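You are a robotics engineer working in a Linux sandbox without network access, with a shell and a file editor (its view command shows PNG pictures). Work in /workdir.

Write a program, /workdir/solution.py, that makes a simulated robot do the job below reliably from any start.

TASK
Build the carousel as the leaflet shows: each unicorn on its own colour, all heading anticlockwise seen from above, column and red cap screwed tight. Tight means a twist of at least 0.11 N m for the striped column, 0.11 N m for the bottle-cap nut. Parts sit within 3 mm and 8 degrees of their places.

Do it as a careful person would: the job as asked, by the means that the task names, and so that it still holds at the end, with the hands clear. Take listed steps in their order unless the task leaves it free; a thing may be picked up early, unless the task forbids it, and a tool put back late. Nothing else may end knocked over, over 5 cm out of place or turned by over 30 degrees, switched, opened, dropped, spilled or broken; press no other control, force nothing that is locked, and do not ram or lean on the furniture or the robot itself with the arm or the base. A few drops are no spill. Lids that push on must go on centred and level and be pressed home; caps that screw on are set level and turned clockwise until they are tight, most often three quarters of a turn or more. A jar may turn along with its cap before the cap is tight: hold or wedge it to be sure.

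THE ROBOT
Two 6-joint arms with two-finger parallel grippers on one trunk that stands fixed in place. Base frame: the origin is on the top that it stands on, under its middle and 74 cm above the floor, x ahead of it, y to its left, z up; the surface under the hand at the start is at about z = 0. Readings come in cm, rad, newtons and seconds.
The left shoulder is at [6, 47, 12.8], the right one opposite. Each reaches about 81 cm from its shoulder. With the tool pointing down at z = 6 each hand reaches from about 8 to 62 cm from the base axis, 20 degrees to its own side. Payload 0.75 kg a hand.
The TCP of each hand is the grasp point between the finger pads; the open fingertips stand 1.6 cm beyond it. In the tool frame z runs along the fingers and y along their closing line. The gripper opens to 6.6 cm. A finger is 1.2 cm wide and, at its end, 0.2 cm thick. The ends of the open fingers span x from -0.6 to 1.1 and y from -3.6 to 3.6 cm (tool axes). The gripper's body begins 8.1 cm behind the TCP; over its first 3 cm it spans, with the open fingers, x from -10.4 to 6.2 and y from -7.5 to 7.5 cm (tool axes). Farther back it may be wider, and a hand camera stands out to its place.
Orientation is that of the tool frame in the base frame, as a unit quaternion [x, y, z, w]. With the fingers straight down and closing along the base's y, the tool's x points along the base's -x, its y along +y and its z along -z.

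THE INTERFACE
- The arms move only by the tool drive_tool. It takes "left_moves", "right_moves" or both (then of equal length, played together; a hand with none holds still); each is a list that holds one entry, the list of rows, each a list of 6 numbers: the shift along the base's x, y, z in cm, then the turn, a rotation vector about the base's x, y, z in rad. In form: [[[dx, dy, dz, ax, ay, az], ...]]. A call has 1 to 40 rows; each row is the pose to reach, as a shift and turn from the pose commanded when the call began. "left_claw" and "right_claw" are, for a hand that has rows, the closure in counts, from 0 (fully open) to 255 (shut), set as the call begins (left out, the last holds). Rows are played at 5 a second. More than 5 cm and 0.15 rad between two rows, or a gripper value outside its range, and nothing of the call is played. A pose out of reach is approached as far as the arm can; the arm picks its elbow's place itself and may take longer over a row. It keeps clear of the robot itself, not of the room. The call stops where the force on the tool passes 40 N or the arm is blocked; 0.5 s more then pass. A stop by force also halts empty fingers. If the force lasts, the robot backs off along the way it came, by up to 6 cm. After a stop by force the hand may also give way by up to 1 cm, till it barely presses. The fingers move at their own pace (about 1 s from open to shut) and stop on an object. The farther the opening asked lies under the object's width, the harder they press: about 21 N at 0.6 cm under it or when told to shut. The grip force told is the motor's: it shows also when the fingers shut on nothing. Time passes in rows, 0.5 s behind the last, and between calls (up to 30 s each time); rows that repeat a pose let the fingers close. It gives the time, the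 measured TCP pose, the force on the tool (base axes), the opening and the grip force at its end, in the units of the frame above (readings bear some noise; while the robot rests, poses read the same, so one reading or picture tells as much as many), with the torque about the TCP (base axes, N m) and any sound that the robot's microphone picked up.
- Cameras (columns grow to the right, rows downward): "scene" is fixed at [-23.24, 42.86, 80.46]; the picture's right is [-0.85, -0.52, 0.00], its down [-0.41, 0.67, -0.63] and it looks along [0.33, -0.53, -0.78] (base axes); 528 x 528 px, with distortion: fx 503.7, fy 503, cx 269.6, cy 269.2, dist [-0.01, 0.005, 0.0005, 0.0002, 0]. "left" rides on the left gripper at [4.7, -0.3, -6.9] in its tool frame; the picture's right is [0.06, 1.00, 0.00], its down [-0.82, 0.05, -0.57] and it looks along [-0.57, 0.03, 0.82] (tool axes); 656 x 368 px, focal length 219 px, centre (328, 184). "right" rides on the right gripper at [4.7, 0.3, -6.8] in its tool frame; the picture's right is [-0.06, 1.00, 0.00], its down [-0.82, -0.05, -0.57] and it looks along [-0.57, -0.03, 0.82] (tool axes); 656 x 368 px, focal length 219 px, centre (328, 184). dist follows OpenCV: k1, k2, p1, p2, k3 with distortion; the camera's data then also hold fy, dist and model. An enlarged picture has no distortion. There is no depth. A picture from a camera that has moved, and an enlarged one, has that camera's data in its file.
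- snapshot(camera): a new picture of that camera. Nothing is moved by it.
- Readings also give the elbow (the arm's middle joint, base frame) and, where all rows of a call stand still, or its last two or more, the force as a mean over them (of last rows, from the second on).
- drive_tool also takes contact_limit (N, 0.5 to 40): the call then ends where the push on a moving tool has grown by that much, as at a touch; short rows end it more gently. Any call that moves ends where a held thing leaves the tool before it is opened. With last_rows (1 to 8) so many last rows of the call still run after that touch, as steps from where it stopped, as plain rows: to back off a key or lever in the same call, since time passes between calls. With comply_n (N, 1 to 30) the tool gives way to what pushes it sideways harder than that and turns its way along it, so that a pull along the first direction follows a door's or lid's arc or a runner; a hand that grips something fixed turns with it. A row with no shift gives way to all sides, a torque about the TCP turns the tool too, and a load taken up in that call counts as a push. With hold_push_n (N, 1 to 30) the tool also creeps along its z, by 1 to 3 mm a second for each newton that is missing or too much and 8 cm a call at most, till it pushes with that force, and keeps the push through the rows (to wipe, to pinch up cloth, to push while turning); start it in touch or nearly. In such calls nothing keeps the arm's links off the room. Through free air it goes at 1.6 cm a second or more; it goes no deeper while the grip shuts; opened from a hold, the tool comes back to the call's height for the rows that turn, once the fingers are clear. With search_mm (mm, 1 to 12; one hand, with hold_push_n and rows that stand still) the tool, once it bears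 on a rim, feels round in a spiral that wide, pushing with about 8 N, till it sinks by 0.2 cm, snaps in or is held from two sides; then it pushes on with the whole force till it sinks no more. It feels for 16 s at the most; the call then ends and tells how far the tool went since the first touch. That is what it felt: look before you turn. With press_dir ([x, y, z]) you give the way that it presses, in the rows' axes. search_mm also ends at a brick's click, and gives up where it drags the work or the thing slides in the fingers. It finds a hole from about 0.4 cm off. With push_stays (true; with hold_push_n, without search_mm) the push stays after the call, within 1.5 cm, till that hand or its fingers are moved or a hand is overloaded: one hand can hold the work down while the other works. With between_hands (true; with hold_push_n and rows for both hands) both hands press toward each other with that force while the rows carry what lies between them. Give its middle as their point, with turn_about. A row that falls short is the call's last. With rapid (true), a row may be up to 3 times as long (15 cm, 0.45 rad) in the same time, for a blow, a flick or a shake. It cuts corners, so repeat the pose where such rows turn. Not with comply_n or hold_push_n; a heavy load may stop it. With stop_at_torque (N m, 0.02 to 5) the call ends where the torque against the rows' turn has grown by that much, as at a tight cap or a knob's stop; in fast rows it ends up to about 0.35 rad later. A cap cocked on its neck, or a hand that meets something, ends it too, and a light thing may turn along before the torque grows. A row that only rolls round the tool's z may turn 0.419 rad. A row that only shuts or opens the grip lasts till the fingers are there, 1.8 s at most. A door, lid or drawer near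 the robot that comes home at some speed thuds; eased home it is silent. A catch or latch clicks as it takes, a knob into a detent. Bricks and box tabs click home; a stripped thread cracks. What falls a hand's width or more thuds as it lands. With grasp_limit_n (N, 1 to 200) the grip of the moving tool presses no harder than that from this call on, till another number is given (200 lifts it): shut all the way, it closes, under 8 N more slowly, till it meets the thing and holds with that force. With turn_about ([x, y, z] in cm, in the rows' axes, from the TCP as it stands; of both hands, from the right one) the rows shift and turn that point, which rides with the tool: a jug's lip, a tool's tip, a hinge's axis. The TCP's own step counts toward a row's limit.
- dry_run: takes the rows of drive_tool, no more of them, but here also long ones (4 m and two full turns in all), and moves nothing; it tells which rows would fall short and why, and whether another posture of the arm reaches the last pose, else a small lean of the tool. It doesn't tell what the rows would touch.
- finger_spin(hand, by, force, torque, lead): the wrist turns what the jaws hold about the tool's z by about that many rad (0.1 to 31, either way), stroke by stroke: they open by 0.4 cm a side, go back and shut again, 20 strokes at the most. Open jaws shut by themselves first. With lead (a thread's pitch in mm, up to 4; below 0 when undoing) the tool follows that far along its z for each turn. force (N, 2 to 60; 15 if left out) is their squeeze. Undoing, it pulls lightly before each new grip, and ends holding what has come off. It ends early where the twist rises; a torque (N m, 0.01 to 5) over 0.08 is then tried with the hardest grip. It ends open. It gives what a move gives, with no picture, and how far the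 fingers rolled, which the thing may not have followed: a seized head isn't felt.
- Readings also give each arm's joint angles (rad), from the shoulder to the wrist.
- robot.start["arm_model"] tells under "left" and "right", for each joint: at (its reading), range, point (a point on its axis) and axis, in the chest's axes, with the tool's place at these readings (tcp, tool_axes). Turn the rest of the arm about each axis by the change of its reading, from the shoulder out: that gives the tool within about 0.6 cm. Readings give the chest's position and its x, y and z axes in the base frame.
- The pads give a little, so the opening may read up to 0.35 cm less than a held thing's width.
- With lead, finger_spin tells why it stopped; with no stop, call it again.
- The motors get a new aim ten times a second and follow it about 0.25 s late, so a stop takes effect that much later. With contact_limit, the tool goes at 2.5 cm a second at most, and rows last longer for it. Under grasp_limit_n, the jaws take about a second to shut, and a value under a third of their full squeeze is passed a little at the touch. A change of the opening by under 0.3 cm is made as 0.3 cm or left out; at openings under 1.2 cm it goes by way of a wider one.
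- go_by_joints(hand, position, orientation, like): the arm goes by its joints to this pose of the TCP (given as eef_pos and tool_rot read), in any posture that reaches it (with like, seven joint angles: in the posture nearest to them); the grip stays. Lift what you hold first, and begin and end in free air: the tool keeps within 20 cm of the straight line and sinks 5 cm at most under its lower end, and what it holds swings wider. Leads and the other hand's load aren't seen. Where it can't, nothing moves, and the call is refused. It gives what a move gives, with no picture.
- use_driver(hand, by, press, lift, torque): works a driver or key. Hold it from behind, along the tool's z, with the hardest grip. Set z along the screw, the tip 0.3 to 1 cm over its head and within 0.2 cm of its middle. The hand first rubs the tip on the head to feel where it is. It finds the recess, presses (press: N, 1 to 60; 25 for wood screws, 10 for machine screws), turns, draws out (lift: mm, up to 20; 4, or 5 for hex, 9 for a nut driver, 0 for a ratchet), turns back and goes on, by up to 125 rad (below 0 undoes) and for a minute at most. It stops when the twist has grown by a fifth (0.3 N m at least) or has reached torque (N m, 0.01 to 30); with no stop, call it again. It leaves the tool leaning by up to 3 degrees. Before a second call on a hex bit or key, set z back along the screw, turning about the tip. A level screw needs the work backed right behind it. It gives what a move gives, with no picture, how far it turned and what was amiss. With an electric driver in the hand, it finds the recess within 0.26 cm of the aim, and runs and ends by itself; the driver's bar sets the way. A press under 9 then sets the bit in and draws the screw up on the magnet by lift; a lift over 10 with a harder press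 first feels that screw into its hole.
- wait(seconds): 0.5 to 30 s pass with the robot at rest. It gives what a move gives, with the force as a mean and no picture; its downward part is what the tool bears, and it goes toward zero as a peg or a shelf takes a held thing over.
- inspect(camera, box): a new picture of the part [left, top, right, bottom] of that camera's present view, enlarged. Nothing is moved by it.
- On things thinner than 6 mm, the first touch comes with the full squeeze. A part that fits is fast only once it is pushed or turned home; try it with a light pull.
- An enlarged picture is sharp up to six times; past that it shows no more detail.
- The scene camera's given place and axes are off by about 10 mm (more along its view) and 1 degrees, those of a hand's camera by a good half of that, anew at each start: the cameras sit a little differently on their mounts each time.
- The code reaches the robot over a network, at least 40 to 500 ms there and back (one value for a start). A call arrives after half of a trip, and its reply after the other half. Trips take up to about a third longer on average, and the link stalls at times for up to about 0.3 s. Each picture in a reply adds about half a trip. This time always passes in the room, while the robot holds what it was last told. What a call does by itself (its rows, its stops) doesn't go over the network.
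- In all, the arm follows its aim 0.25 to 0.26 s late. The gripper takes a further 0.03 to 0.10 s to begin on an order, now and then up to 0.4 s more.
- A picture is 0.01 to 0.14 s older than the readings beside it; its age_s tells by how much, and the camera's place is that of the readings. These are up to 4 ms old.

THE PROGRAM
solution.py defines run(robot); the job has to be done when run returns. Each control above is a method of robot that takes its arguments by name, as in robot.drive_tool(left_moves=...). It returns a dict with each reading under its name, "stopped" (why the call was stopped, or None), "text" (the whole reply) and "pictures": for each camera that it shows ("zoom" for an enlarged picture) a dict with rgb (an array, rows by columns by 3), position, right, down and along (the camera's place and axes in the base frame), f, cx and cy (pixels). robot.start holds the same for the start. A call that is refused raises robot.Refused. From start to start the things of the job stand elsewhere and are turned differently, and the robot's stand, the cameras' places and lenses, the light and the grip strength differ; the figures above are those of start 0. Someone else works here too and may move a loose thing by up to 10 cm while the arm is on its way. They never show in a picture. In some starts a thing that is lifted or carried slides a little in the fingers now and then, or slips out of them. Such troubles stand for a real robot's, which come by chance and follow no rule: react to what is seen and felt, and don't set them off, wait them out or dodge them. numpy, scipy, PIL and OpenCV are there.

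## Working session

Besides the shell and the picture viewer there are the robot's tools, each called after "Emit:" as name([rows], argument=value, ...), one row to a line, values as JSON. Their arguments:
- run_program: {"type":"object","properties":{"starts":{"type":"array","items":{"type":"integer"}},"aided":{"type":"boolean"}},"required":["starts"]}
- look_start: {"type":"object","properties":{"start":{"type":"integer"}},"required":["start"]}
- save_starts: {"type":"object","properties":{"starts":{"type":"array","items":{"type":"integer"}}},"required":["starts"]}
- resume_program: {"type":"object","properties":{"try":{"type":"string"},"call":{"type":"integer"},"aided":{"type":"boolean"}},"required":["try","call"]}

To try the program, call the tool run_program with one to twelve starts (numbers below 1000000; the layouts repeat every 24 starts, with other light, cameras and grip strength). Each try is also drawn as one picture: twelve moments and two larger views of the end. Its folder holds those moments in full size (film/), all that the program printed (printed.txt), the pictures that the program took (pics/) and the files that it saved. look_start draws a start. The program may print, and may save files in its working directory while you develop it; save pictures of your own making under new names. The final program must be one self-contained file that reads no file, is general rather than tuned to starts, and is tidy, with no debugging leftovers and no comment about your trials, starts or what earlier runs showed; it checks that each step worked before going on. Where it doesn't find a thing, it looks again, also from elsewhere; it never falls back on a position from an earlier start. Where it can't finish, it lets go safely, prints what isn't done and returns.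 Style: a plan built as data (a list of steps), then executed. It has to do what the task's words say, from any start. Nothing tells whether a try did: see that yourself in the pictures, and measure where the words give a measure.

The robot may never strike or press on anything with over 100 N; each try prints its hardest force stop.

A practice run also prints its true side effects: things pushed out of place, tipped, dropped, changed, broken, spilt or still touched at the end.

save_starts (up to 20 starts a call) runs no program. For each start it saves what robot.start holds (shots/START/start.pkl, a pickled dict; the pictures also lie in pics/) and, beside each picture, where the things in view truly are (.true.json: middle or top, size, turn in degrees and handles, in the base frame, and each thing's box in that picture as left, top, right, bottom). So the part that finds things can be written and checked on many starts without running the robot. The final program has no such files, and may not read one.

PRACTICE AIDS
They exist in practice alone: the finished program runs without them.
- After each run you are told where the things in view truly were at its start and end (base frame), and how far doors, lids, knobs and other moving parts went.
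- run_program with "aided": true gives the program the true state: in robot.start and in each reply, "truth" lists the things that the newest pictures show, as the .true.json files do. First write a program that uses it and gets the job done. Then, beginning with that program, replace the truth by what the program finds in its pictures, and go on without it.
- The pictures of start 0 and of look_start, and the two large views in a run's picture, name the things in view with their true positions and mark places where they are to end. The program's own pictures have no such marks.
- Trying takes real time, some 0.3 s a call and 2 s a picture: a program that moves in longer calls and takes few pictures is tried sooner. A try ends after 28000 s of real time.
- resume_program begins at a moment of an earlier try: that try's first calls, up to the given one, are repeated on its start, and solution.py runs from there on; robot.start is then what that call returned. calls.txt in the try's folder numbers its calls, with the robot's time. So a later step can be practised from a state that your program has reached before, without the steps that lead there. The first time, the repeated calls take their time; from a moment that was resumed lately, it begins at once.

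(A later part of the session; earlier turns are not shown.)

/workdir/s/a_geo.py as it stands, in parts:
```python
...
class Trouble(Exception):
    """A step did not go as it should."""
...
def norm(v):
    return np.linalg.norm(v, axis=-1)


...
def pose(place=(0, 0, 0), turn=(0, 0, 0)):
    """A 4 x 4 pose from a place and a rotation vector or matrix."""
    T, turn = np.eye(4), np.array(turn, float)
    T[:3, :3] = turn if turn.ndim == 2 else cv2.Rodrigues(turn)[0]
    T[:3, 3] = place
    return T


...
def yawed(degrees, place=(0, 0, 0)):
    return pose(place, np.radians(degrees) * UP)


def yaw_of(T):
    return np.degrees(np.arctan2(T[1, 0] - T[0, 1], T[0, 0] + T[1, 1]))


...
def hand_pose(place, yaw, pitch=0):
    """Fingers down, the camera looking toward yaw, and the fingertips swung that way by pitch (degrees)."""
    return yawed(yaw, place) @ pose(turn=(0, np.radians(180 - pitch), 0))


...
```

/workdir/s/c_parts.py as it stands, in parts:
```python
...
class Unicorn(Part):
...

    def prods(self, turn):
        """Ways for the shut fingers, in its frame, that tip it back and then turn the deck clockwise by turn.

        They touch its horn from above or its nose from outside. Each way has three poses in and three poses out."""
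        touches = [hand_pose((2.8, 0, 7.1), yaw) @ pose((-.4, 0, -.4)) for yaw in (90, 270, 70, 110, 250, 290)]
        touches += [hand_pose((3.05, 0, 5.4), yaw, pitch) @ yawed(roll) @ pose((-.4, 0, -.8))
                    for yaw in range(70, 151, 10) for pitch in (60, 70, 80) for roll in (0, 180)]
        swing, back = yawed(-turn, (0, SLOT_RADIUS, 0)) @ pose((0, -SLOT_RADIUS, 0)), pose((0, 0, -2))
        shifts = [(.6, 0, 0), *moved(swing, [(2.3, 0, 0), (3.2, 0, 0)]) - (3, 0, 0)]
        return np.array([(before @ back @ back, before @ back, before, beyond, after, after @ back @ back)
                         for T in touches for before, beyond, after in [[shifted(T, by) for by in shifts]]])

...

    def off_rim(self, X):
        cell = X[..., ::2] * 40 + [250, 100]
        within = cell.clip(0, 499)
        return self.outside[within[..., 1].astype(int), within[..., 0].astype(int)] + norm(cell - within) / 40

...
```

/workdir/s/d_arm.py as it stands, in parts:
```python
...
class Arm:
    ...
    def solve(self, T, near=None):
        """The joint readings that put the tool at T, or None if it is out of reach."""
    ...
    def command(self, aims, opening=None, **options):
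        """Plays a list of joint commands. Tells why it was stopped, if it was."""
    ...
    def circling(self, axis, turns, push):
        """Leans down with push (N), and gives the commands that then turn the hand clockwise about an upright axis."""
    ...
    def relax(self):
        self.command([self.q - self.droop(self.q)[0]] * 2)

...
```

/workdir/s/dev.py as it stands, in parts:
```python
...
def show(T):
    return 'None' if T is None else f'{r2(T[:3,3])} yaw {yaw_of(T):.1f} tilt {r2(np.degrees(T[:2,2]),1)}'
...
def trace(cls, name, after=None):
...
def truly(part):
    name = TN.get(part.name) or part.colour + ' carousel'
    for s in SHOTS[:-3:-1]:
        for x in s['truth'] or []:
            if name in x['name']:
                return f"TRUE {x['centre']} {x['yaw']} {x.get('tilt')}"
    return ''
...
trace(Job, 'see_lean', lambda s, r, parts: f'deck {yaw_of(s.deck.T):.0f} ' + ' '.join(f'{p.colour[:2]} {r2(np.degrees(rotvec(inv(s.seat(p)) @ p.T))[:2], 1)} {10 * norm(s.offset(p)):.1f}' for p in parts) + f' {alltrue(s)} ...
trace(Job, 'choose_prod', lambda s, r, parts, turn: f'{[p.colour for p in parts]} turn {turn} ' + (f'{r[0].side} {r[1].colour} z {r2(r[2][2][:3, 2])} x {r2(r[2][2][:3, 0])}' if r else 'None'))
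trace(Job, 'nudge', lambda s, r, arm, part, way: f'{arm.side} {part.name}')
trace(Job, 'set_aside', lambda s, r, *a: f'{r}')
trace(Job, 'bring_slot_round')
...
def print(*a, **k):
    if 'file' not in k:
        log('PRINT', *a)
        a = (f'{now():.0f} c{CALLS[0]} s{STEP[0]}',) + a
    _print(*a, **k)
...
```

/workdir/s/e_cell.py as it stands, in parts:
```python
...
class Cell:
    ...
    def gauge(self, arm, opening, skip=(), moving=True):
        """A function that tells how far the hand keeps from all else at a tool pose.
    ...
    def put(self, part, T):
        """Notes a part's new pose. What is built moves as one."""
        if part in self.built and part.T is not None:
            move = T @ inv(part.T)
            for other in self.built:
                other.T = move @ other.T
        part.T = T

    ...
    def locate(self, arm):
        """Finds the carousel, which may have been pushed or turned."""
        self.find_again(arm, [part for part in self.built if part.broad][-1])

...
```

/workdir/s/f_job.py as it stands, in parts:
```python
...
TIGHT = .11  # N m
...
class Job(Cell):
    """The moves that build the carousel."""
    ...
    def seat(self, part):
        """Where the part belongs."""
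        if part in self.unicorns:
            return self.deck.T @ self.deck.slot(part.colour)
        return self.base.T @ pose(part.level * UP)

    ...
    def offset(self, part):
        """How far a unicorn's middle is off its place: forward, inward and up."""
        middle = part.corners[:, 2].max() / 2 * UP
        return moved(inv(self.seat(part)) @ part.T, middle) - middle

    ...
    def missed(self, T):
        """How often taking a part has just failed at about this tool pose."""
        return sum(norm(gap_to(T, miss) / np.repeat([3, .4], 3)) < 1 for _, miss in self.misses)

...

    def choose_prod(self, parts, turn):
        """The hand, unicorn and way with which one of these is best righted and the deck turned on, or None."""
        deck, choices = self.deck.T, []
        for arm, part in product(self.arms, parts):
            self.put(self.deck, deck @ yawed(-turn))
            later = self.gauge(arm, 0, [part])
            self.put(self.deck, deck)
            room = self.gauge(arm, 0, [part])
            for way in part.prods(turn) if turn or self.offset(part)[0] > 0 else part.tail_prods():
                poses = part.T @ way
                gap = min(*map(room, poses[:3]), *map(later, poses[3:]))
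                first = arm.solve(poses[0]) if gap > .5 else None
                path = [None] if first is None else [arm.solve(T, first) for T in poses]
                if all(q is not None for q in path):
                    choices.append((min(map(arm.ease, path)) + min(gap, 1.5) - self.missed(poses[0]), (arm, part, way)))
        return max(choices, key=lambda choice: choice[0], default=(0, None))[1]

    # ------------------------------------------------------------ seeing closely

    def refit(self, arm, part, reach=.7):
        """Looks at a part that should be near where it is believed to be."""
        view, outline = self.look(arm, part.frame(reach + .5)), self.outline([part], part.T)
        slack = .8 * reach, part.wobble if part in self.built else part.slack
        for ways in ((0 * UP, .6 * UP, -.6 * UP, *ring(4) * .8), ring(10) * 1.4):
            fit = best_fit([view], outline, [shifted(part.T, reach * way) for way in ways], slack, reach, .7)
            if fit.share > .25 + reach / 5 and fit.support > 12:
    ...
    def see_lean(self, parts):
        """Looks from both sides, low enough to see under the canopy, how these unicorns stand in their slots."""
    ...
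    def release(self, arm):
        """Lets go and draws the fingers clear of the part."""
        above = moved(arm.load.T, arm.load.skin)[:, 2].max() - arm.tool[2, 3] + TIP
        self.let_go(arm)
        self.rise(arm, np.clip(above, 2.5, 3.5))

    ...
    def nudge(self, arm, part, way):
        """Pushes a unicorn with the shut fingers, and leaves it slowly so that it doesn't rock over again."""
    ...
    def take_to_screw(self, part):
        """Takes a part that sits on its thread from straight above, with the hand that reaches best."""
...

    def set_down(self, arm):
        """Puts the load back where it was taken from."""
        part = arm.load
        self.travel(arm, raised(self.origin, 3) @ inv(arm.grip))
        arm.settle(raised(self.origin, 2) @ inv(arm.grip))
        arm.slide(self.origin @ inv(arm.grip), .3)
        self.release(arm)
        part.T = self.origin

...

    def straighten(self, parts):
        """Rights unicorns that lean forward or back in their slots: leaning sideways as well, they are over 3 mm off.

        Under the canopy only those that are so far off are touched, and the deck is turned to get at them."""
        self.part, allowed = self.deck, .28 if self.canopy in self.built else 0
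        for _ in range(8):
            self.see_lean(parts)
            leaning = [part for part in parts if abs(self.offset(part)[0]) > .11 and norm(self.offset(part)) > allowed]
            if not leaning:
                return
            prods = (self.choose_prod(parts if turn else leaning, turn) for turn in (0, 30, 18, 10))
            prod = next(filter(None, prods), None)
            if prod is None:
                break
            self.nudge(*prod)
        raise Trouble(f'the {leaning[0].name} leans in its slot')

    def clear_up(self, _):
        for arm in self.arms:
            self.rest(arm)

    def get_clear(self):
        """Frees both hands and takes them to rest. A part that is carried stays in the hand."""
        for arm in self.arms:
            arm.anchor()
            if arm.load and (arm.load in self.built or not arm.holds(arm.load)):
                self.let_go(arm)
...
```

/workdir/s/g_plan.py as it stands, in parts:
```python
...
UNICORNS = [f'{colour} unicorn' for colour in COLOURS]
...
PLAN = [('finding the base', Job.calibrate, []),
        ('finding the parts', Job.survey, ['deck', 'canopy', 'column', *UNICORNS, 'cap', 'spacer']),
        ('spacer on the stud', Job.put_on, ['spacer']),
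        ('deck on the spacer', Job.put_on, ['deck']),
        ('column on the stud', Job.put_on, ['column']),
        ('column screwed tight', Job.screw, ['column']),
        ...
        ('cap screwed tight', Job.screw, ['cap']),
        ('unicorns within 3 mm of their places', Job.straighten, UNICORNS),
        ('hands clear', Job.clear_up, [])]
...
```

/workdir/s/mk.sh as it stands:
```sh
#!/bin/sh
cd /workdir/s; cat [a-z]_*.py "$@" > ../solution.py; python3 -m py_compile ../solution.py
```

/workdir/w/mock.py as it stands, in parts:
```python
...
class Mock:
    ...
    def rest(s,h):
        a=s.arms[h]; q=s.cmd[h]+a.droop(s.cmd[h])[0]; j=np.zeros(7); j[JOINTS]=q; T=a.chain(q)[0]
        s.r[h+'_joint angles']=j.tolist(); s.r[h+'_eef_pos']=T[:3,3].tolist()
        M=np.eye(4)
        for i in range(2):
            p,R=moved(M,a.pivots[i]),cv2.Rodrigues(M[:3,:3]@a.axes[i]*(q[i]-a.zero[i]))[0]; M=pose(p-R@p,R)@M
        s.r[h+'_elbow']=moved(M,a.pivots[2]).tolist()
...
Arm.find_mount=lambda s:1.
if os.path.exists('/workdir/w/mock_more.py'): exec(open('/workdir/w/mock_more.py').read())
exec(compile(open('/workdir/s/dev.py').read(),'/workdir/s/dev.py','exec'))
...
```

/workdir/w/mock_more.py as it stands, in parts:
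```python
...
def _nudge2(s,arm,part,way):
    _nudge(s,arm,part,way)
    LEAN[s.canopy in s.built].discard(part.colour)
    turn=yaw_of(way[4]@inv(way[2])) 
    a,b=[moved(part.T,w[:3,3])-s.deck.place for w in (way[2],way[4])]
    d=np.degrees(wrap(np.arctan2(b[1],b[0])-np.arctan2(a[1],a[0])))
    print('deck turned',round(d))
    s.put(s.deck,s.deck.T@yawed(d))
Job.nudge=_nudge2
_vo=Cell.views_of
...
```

View /workdir/w/a.png

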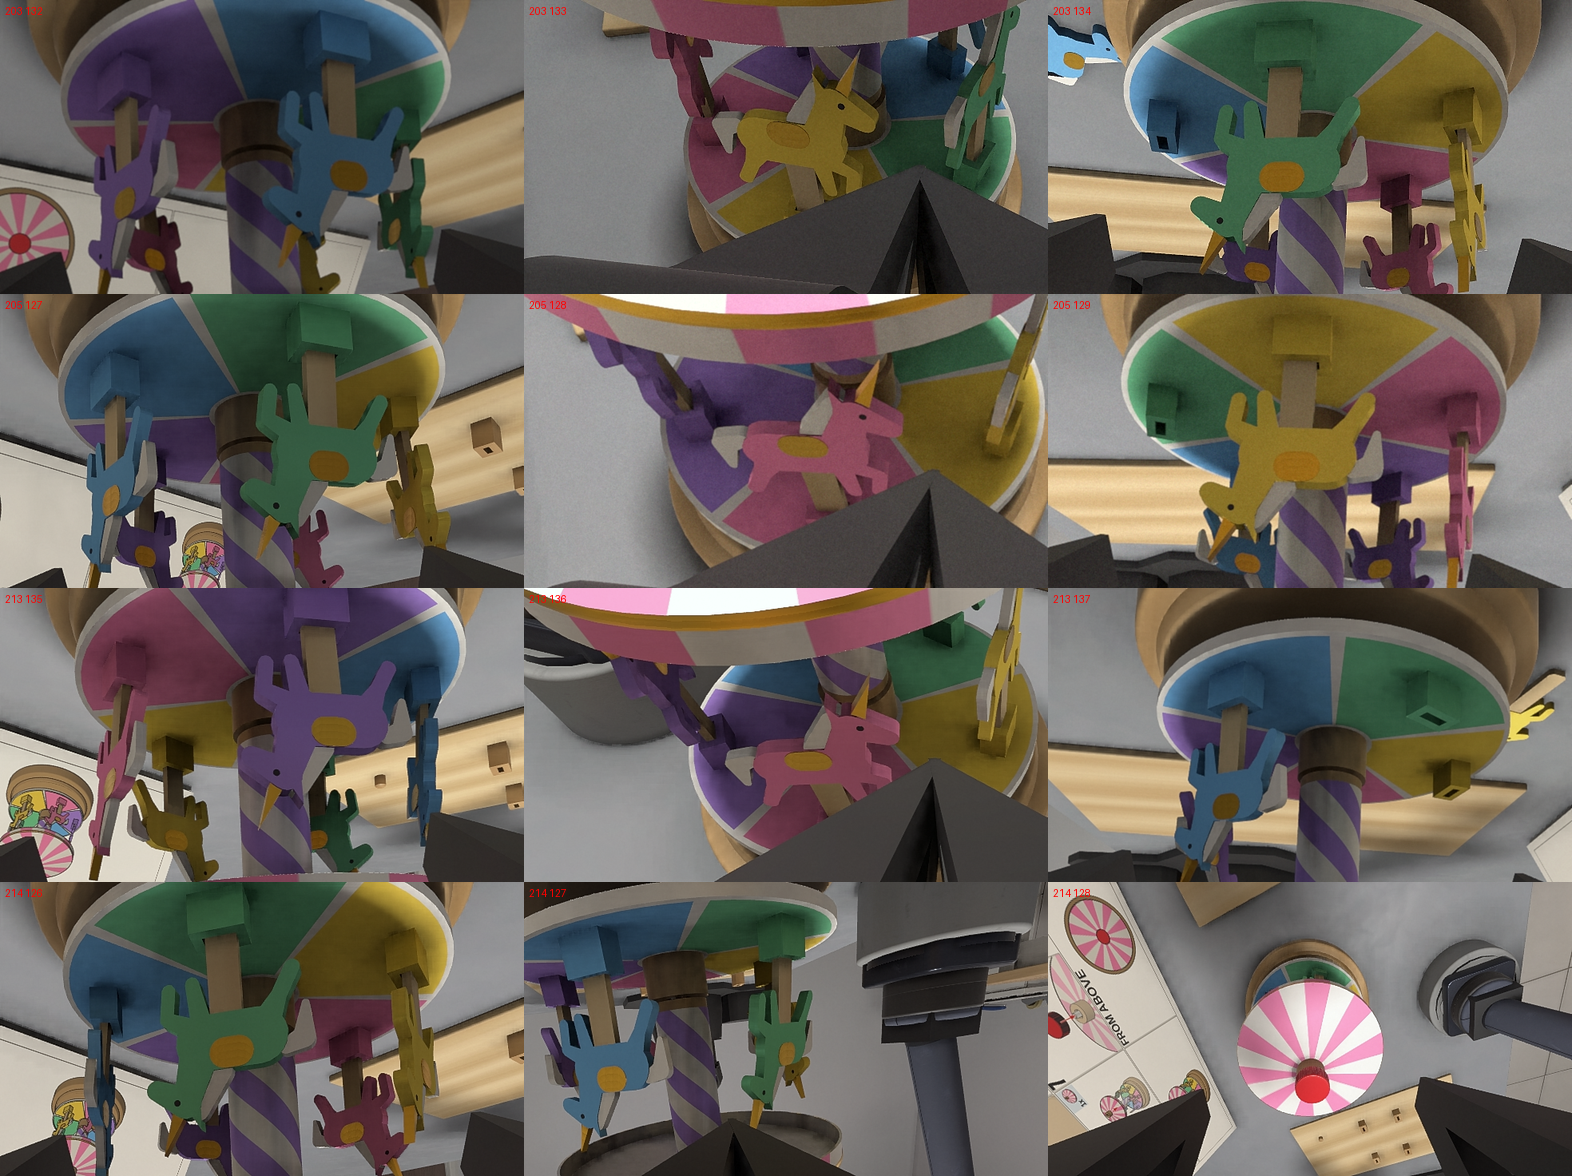

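```bash
cd /workdir/s; mkdir -p old/v091; cp [a-z]_*.py dev.py old/v091/; python3 - <<'E'
def cut(f,a,b,new):
    s=open(f).read(); assert s.count(a)==1 and s.count(b)==1,(f,a,b); i,j=s.index(a),s.index(b); open(f,'w').write(s[:i]+new+s[j:])
def sub(f,a,b):
    s=open(f).read(); assert s.count(a)==1,(f,a,s.count(a)); open(f,'w').write(s.replace(a,b))
cut('c_parts.py','    def prods(self, turn):','    def off_rim(self, X):','''    def prods(self, forward):
        """Ways for the shut fingers, in its frame, that tip it back or forward: three poses in and three poses out.

        They touch its horn from above or its nose from outside. Mirrored, they touch its tail."""
        touches = [hand_pose((2.8, 0, 7.1), yaw) @ pose((-.4, 0, -.4)) for yaw in (90, 270, 70, 110, 250, 290)]
        touches += [hand_pose((3.2, 0, 5.4), yaw, pitch) @ yawed(roll) @ pose((-.4, 0, -.8))
                    for yaw in range(70, 151, 10) for pitch in (60, 70, 80) for roll in (0, 180)]
        stops = (.6, 4), (.6, 2), (.6, 0), (-.7, 0), (.2, 0), (.2, 4)
        ways = np.array([[pose((ahead, 0, 0)) @ T @ pose((0, 0, -away)) for ahead, away in stops] for T in touches])
        return pose((-.1, 0, -1.6)) @ np.diag([-1, 1, 1, 1]) @ ways @ np.diag([1, -1, 1, 1]) if forward else ways

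''')
cut('f_job.py','    def choose_prod(self, parts, turn):','    # ------------------------------------------------------------ seeing closely','''    def choose_prod(self, parts):
        """The hand, unicorn and way with which one of these is best pushed upright, or None."""
        choices = []
        for arm, part in product(self.arms, parts):
            room = self.gauge(arm, 0, [part])
            for way in part.prods(self.offset(part)[0] < 0):
                poses = part.T @ way
                gap = min(map(room, poses))
                first = arm.solve(poses[0]) if gap > .5 else None
                path = [None] if first is None else [arm.solve(T, first) for T in poses]
                if all(q is not None for q in path):
                    choices.append((min(map(arm.ease, path)) + min(gap, 1.5) - self.missed(poses[0]), (arm, part, way)))
        return max(choices, key=lambda choice: choice[0], default=(0, None))[1]

''')
sub('f_job.py','''    def set_down(self, arm):
''','''    def turn_round(self):
        """Turns the finished carousel on the table by its cap, the way that keeps the cap tight."""
        arm = self.take_to_screw(self.cap)
        arm.command(arm.circling(self.cap.place * [1, 1, 0], np.arange(0, 1.45, .05), 0), stop_at_torque=TIGHT)
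        arm.relax()
        self.release(arm)
        self.rest(arm)
        self.cap.T = self.seat(self.cap)
        self.locate(arm)

    def set_down(self, arm):
''')
cut('f_job.py','    def straighten(self, parts):','    def clear_up(self, _):','''    def straighten(self, parts):
        """Tips back the unicorns that lean forward and are within reach, before the canopy is in the way."""
        self.part = self.deck
        for _ in range(6):
            self.see_lean(parts)
            prod = self.choose_prod([part for part in parts if abs(self.offset(part)[0]) > .11])
            if prod is None:
                return
            self.nudge(*prod)

    def true_up(self, parts):
        """Rights the unicorns that lean two ways at once in their slots, which takes them too far off their places."""
        self.part = self.deck
        for _ in range(8):
            self.see_lean(parts)
            leaning = [part for part in parts if norm(self.offset(part)) > .28 and abs(self.offset(part)[0]) > .11]
            if not leaning:
                return
            prod = self.choose_prod(leaning)
            if prod is None:
                self.turn_round()
            else:
                self.nudge(*prod)
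        raise Trouble(f'the {leaning[0].name} leans in its slot')

''')
sub('g_plan.py',"('unicorns within 3 mm of their places', Job.straighten, UNICORNS)","('unicorns within 3 mm of their places', Job.true_up, UNICORNS)")
sub('dev.py',"lambda s, r, parts, turn: f'{[p.colour for p in parts]} turn {turn} '","lambda s, r, parts: f'{[p.colour for p in parts]} '")
sub('dev.py',"trace(Job, 'set_aside'","trace(Job, 'turn_round', lambda s, r: f'base {show(s.base.T)} {truly(s.base)}')\ntrace(Job, 'set_aside'")
E
awk 'length>120{print FILENAME": "FNR}' [a-z]_*.py
cat > ../w/x_stress.py <<'E'


def spin_round(self, parts):
    self.part = self.deck
    self.turn_round()
def all_up(self, parts):
    self.part = self.deck
    for _ in range(3):
        self.see_lean(parts)
        prod = self.choose_prod([part for part in parts if abs(self.offset(part)[0]) > .11])
        if prod is None:
            return
        self.nudge(*prod)
PLAN[11] = ('look only', Job.see_lean, UNICORNS)
PLAN[16:16] = [('spin', spin_round, UNICORNS), ('all up', all_up, UNICORNS)] * 3
E
cd ../w; python3 - <<'E'
s=open('mock_more.py').read()
a=s.index("    turn=yaw_of(way[4]"); b=s.index('Job.nudge=_nudge2')
s=s[:a]+s[b:]+'''
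_tr=Job.turn_round
def _tr2(s):
    _tr(s); print('turned round'); s.put(s.deck,s.deck.T@yawed(-80))
Job.turn_round=_tr2
'''
open('mock_more.py','w').write(s)
E
(timeout 300 python mock.py 1 > mock/out1.txt 2>&1 &); timeout 300 python mock.py 5 > mock/out5.txt 2>&1; sleep 5; tail mock/out1.txt mock/out5.txt; grep -E "see_lean|choose_prod|turn_round" mock/1/log.txt mock/5/log.txt | cut -c1-200
```

```text
==> mock/out1.txt <==
1079 c480 s17 The carousel is built.
1079 c480 s17 wall 68 peak MB 152

==> mock/out5.txt <==
989 c461 s15 turned round
1138 c511 s17 The carousel is built.
1138 c511 s17 wall 65 peak MB 152
mock/1/log.txt:652 c306 see_lean deck 120 pi [0.0, 0.0] 0.0 ye [4.6, -4.0] 3.8 gr [0.0, 0.0] 0.0 bl [0.0, 0.0] 0.0 pu [4.6, 4.0] 3.8  
mock/1/log.txt:652 c306 choose_prod ['yellow', 'purple'] left purple z [-0.0, 0.0, -1.0] x [0.34, -0.94, -0.0]
mock/1/log.txt:703 c324 see_lean deck 120 pi [0.0, 0.0] 0.0 ye [4.6, -4.0] 3.8 gr [0.0, 0.0] 0.0 bl [0.0, 0.0] 0.0 pu [0.0, 0.0] 0.0  
mock/1/log.txt:703 c324 choose_prod ['yellow'] left yellow z [-0.0, 0.0, -1.0] x [0.34, -0.94, -0.0]
mock/1/log.txt:758 c342 see_lean deck 120 pi [0.0, 0.0] 0.0 ye [0.0, 0.0] 0.0 gr [0.0, 0.0] 0.0 bl [0.0, 0.0] 0.0 pu [0.0, 0.0] 0.0  
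mock/1/log.txt:758 c342 choose_prod [] None
mock/1/log.txt:960 c440 see_lean deck 120 pi [0.0, 0.0] 0.0 ye [0.0, 0.0] 0.0 gr [0.0, 0.0] 0.0 bl [4.6, -4.0] 3.8 pu [4.6, 4.0] 3.8  
mock/1/log.txt:960 c440 choose_prod ['blue', 'purple'] left purple z [-0.3, 0.81, -0.5] x [-0.17, 0.47, 0.87]
mock/1/log.txt:1020 c460 see_lean deck 120 pi [0.0, 0.0] 0.0 ye [0.0, 0.0] 0.0 gr [0.0, 0.0] 0.0 bl [4.6, -4.0] 3.8 pu [0.0, 0.0] 0.0  
mock/1/log.txt:1020 c460 choose_prod ['blue'] right blue z [0.66, 0.56, -0.5] x [-0.38, -0.32, -0.87]
mock/1/log.txt:1079 c480 see_lean deck 120 pi [0.0, 0.0] 0.0 ye [0.0, 0.0] 0.0 gr [0.0, 0.0] 0.0 bl [0.0, 0.0] 0.0 pu [0.0, 0.0] 0.0  
mock/5/log.txt:661 c313 see_lean deck -15 pi [4.6, 4.0] 3.8 ye [0.0, 0.0] 0.0 gr [4.6, 4.0] 3.8 bl [0.0, 0.0] 0.0 pu [0.0, 0.0] 0.0  
mock/5/log.txt:661 c313 choose_prod ['pink', 'green'] left green z [-0.0, 0.0, -1.0] x [0.34, -0.94, -0.0]
mock/5/log.txt:713 c331 see_lean deck -15 pi [4.6, 4.0] 3.8 ye [0.0, 0.0] 0.0 gr [0.0, 0.0] 0.0 bl [0.0, 0.0] 0.0 pu [0.0, 0.0] 0.0  
mock/5/log.txt:713 c331 choose_prod ['pink'] left pink z [-0.0, 0.0, -1.0] x [0.34, -0.94, -0.0]
mock/5/log.txt:768 c349 see_lean deck -15 pi [0.0, 0.0] 0.0 ye [0.0, 0.0] 0.0 gr [0.0, 0.0] 0.0 bl [0.0, 0.0] 0.0 pu [0.0, 0.0] 0.0  
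mock/5/log.txt:768 c349 choose_prod [] None
mock/5/log.txt:950 c442 see_lean deck -15 pi [0.0, 0.0] 0.0 ye [4.6, -4.0] 3.8 gr [4.6, 4.0] 3.8 bl [0.0, 0.0] 0.0 pu [0.0, 0.0] 0.0  
mock/5/log.txt:950 c442 choose_prod ['yellow', 'green'] None
mock/5/log.txt:975 c454 STOPPED left ['carry_out', 'true_up', '_tr2', 'turn_round', 'command'] torque F [0.2, -0.3, -0.9] M [-0.0, 0.0, 0.25] open 2.9 []
mock/5/log.txt:989 c461 turn_round base [19.88, -1.38, 0.0] yaw -125.0 tilt [0.0, 0.0] 
mock/5/log.txt:1016 c471 see_lean deck -95 pi [0.0, 0.0] 0.0 ye [4.6, -4.0] 3.8 gr [4.6, 4.0] 3.8 bl [0.0, 0.0] 0.0 pu [0.0, 0.0] 0.0  
mock/5/log.txt:1016 c471 choose_prod ['yellow', 'green'] left green z [-0.3, 0.81, -0.5] x [-0.17, 0.47, 0.87]
mock/5/log.txt:1078 c491 see_lean deck -95 pi [0.0, 0.0] 0.0 ye [4.6, -4.0] 3.8 gr [0.0, 0.0] 0.0 bl [0.0, 0.0] 0.0 pu [0.0, 0.0] 0.0  
mock/5/log.txt:1078 c491 choose_prod ['yellow'] right yellow z [0.75, 0.43, -0.5] x [-0.43, -0.25, -0.87]
mock/5/log.txt:1138 c511 see_lean deck -95 pi [0.0, 0.0] 0.0 ye [0.0, 0.0] 0.0 gr [0.0, 0.0] 0.0 bl [0.0, 0.0] 0.0 pu [0.0, 0.0] 0.0  
```

```bash
cd /workdir/s; ./mk.sh dev.py ../w/x_stress.py
```

```text
(no output)
```

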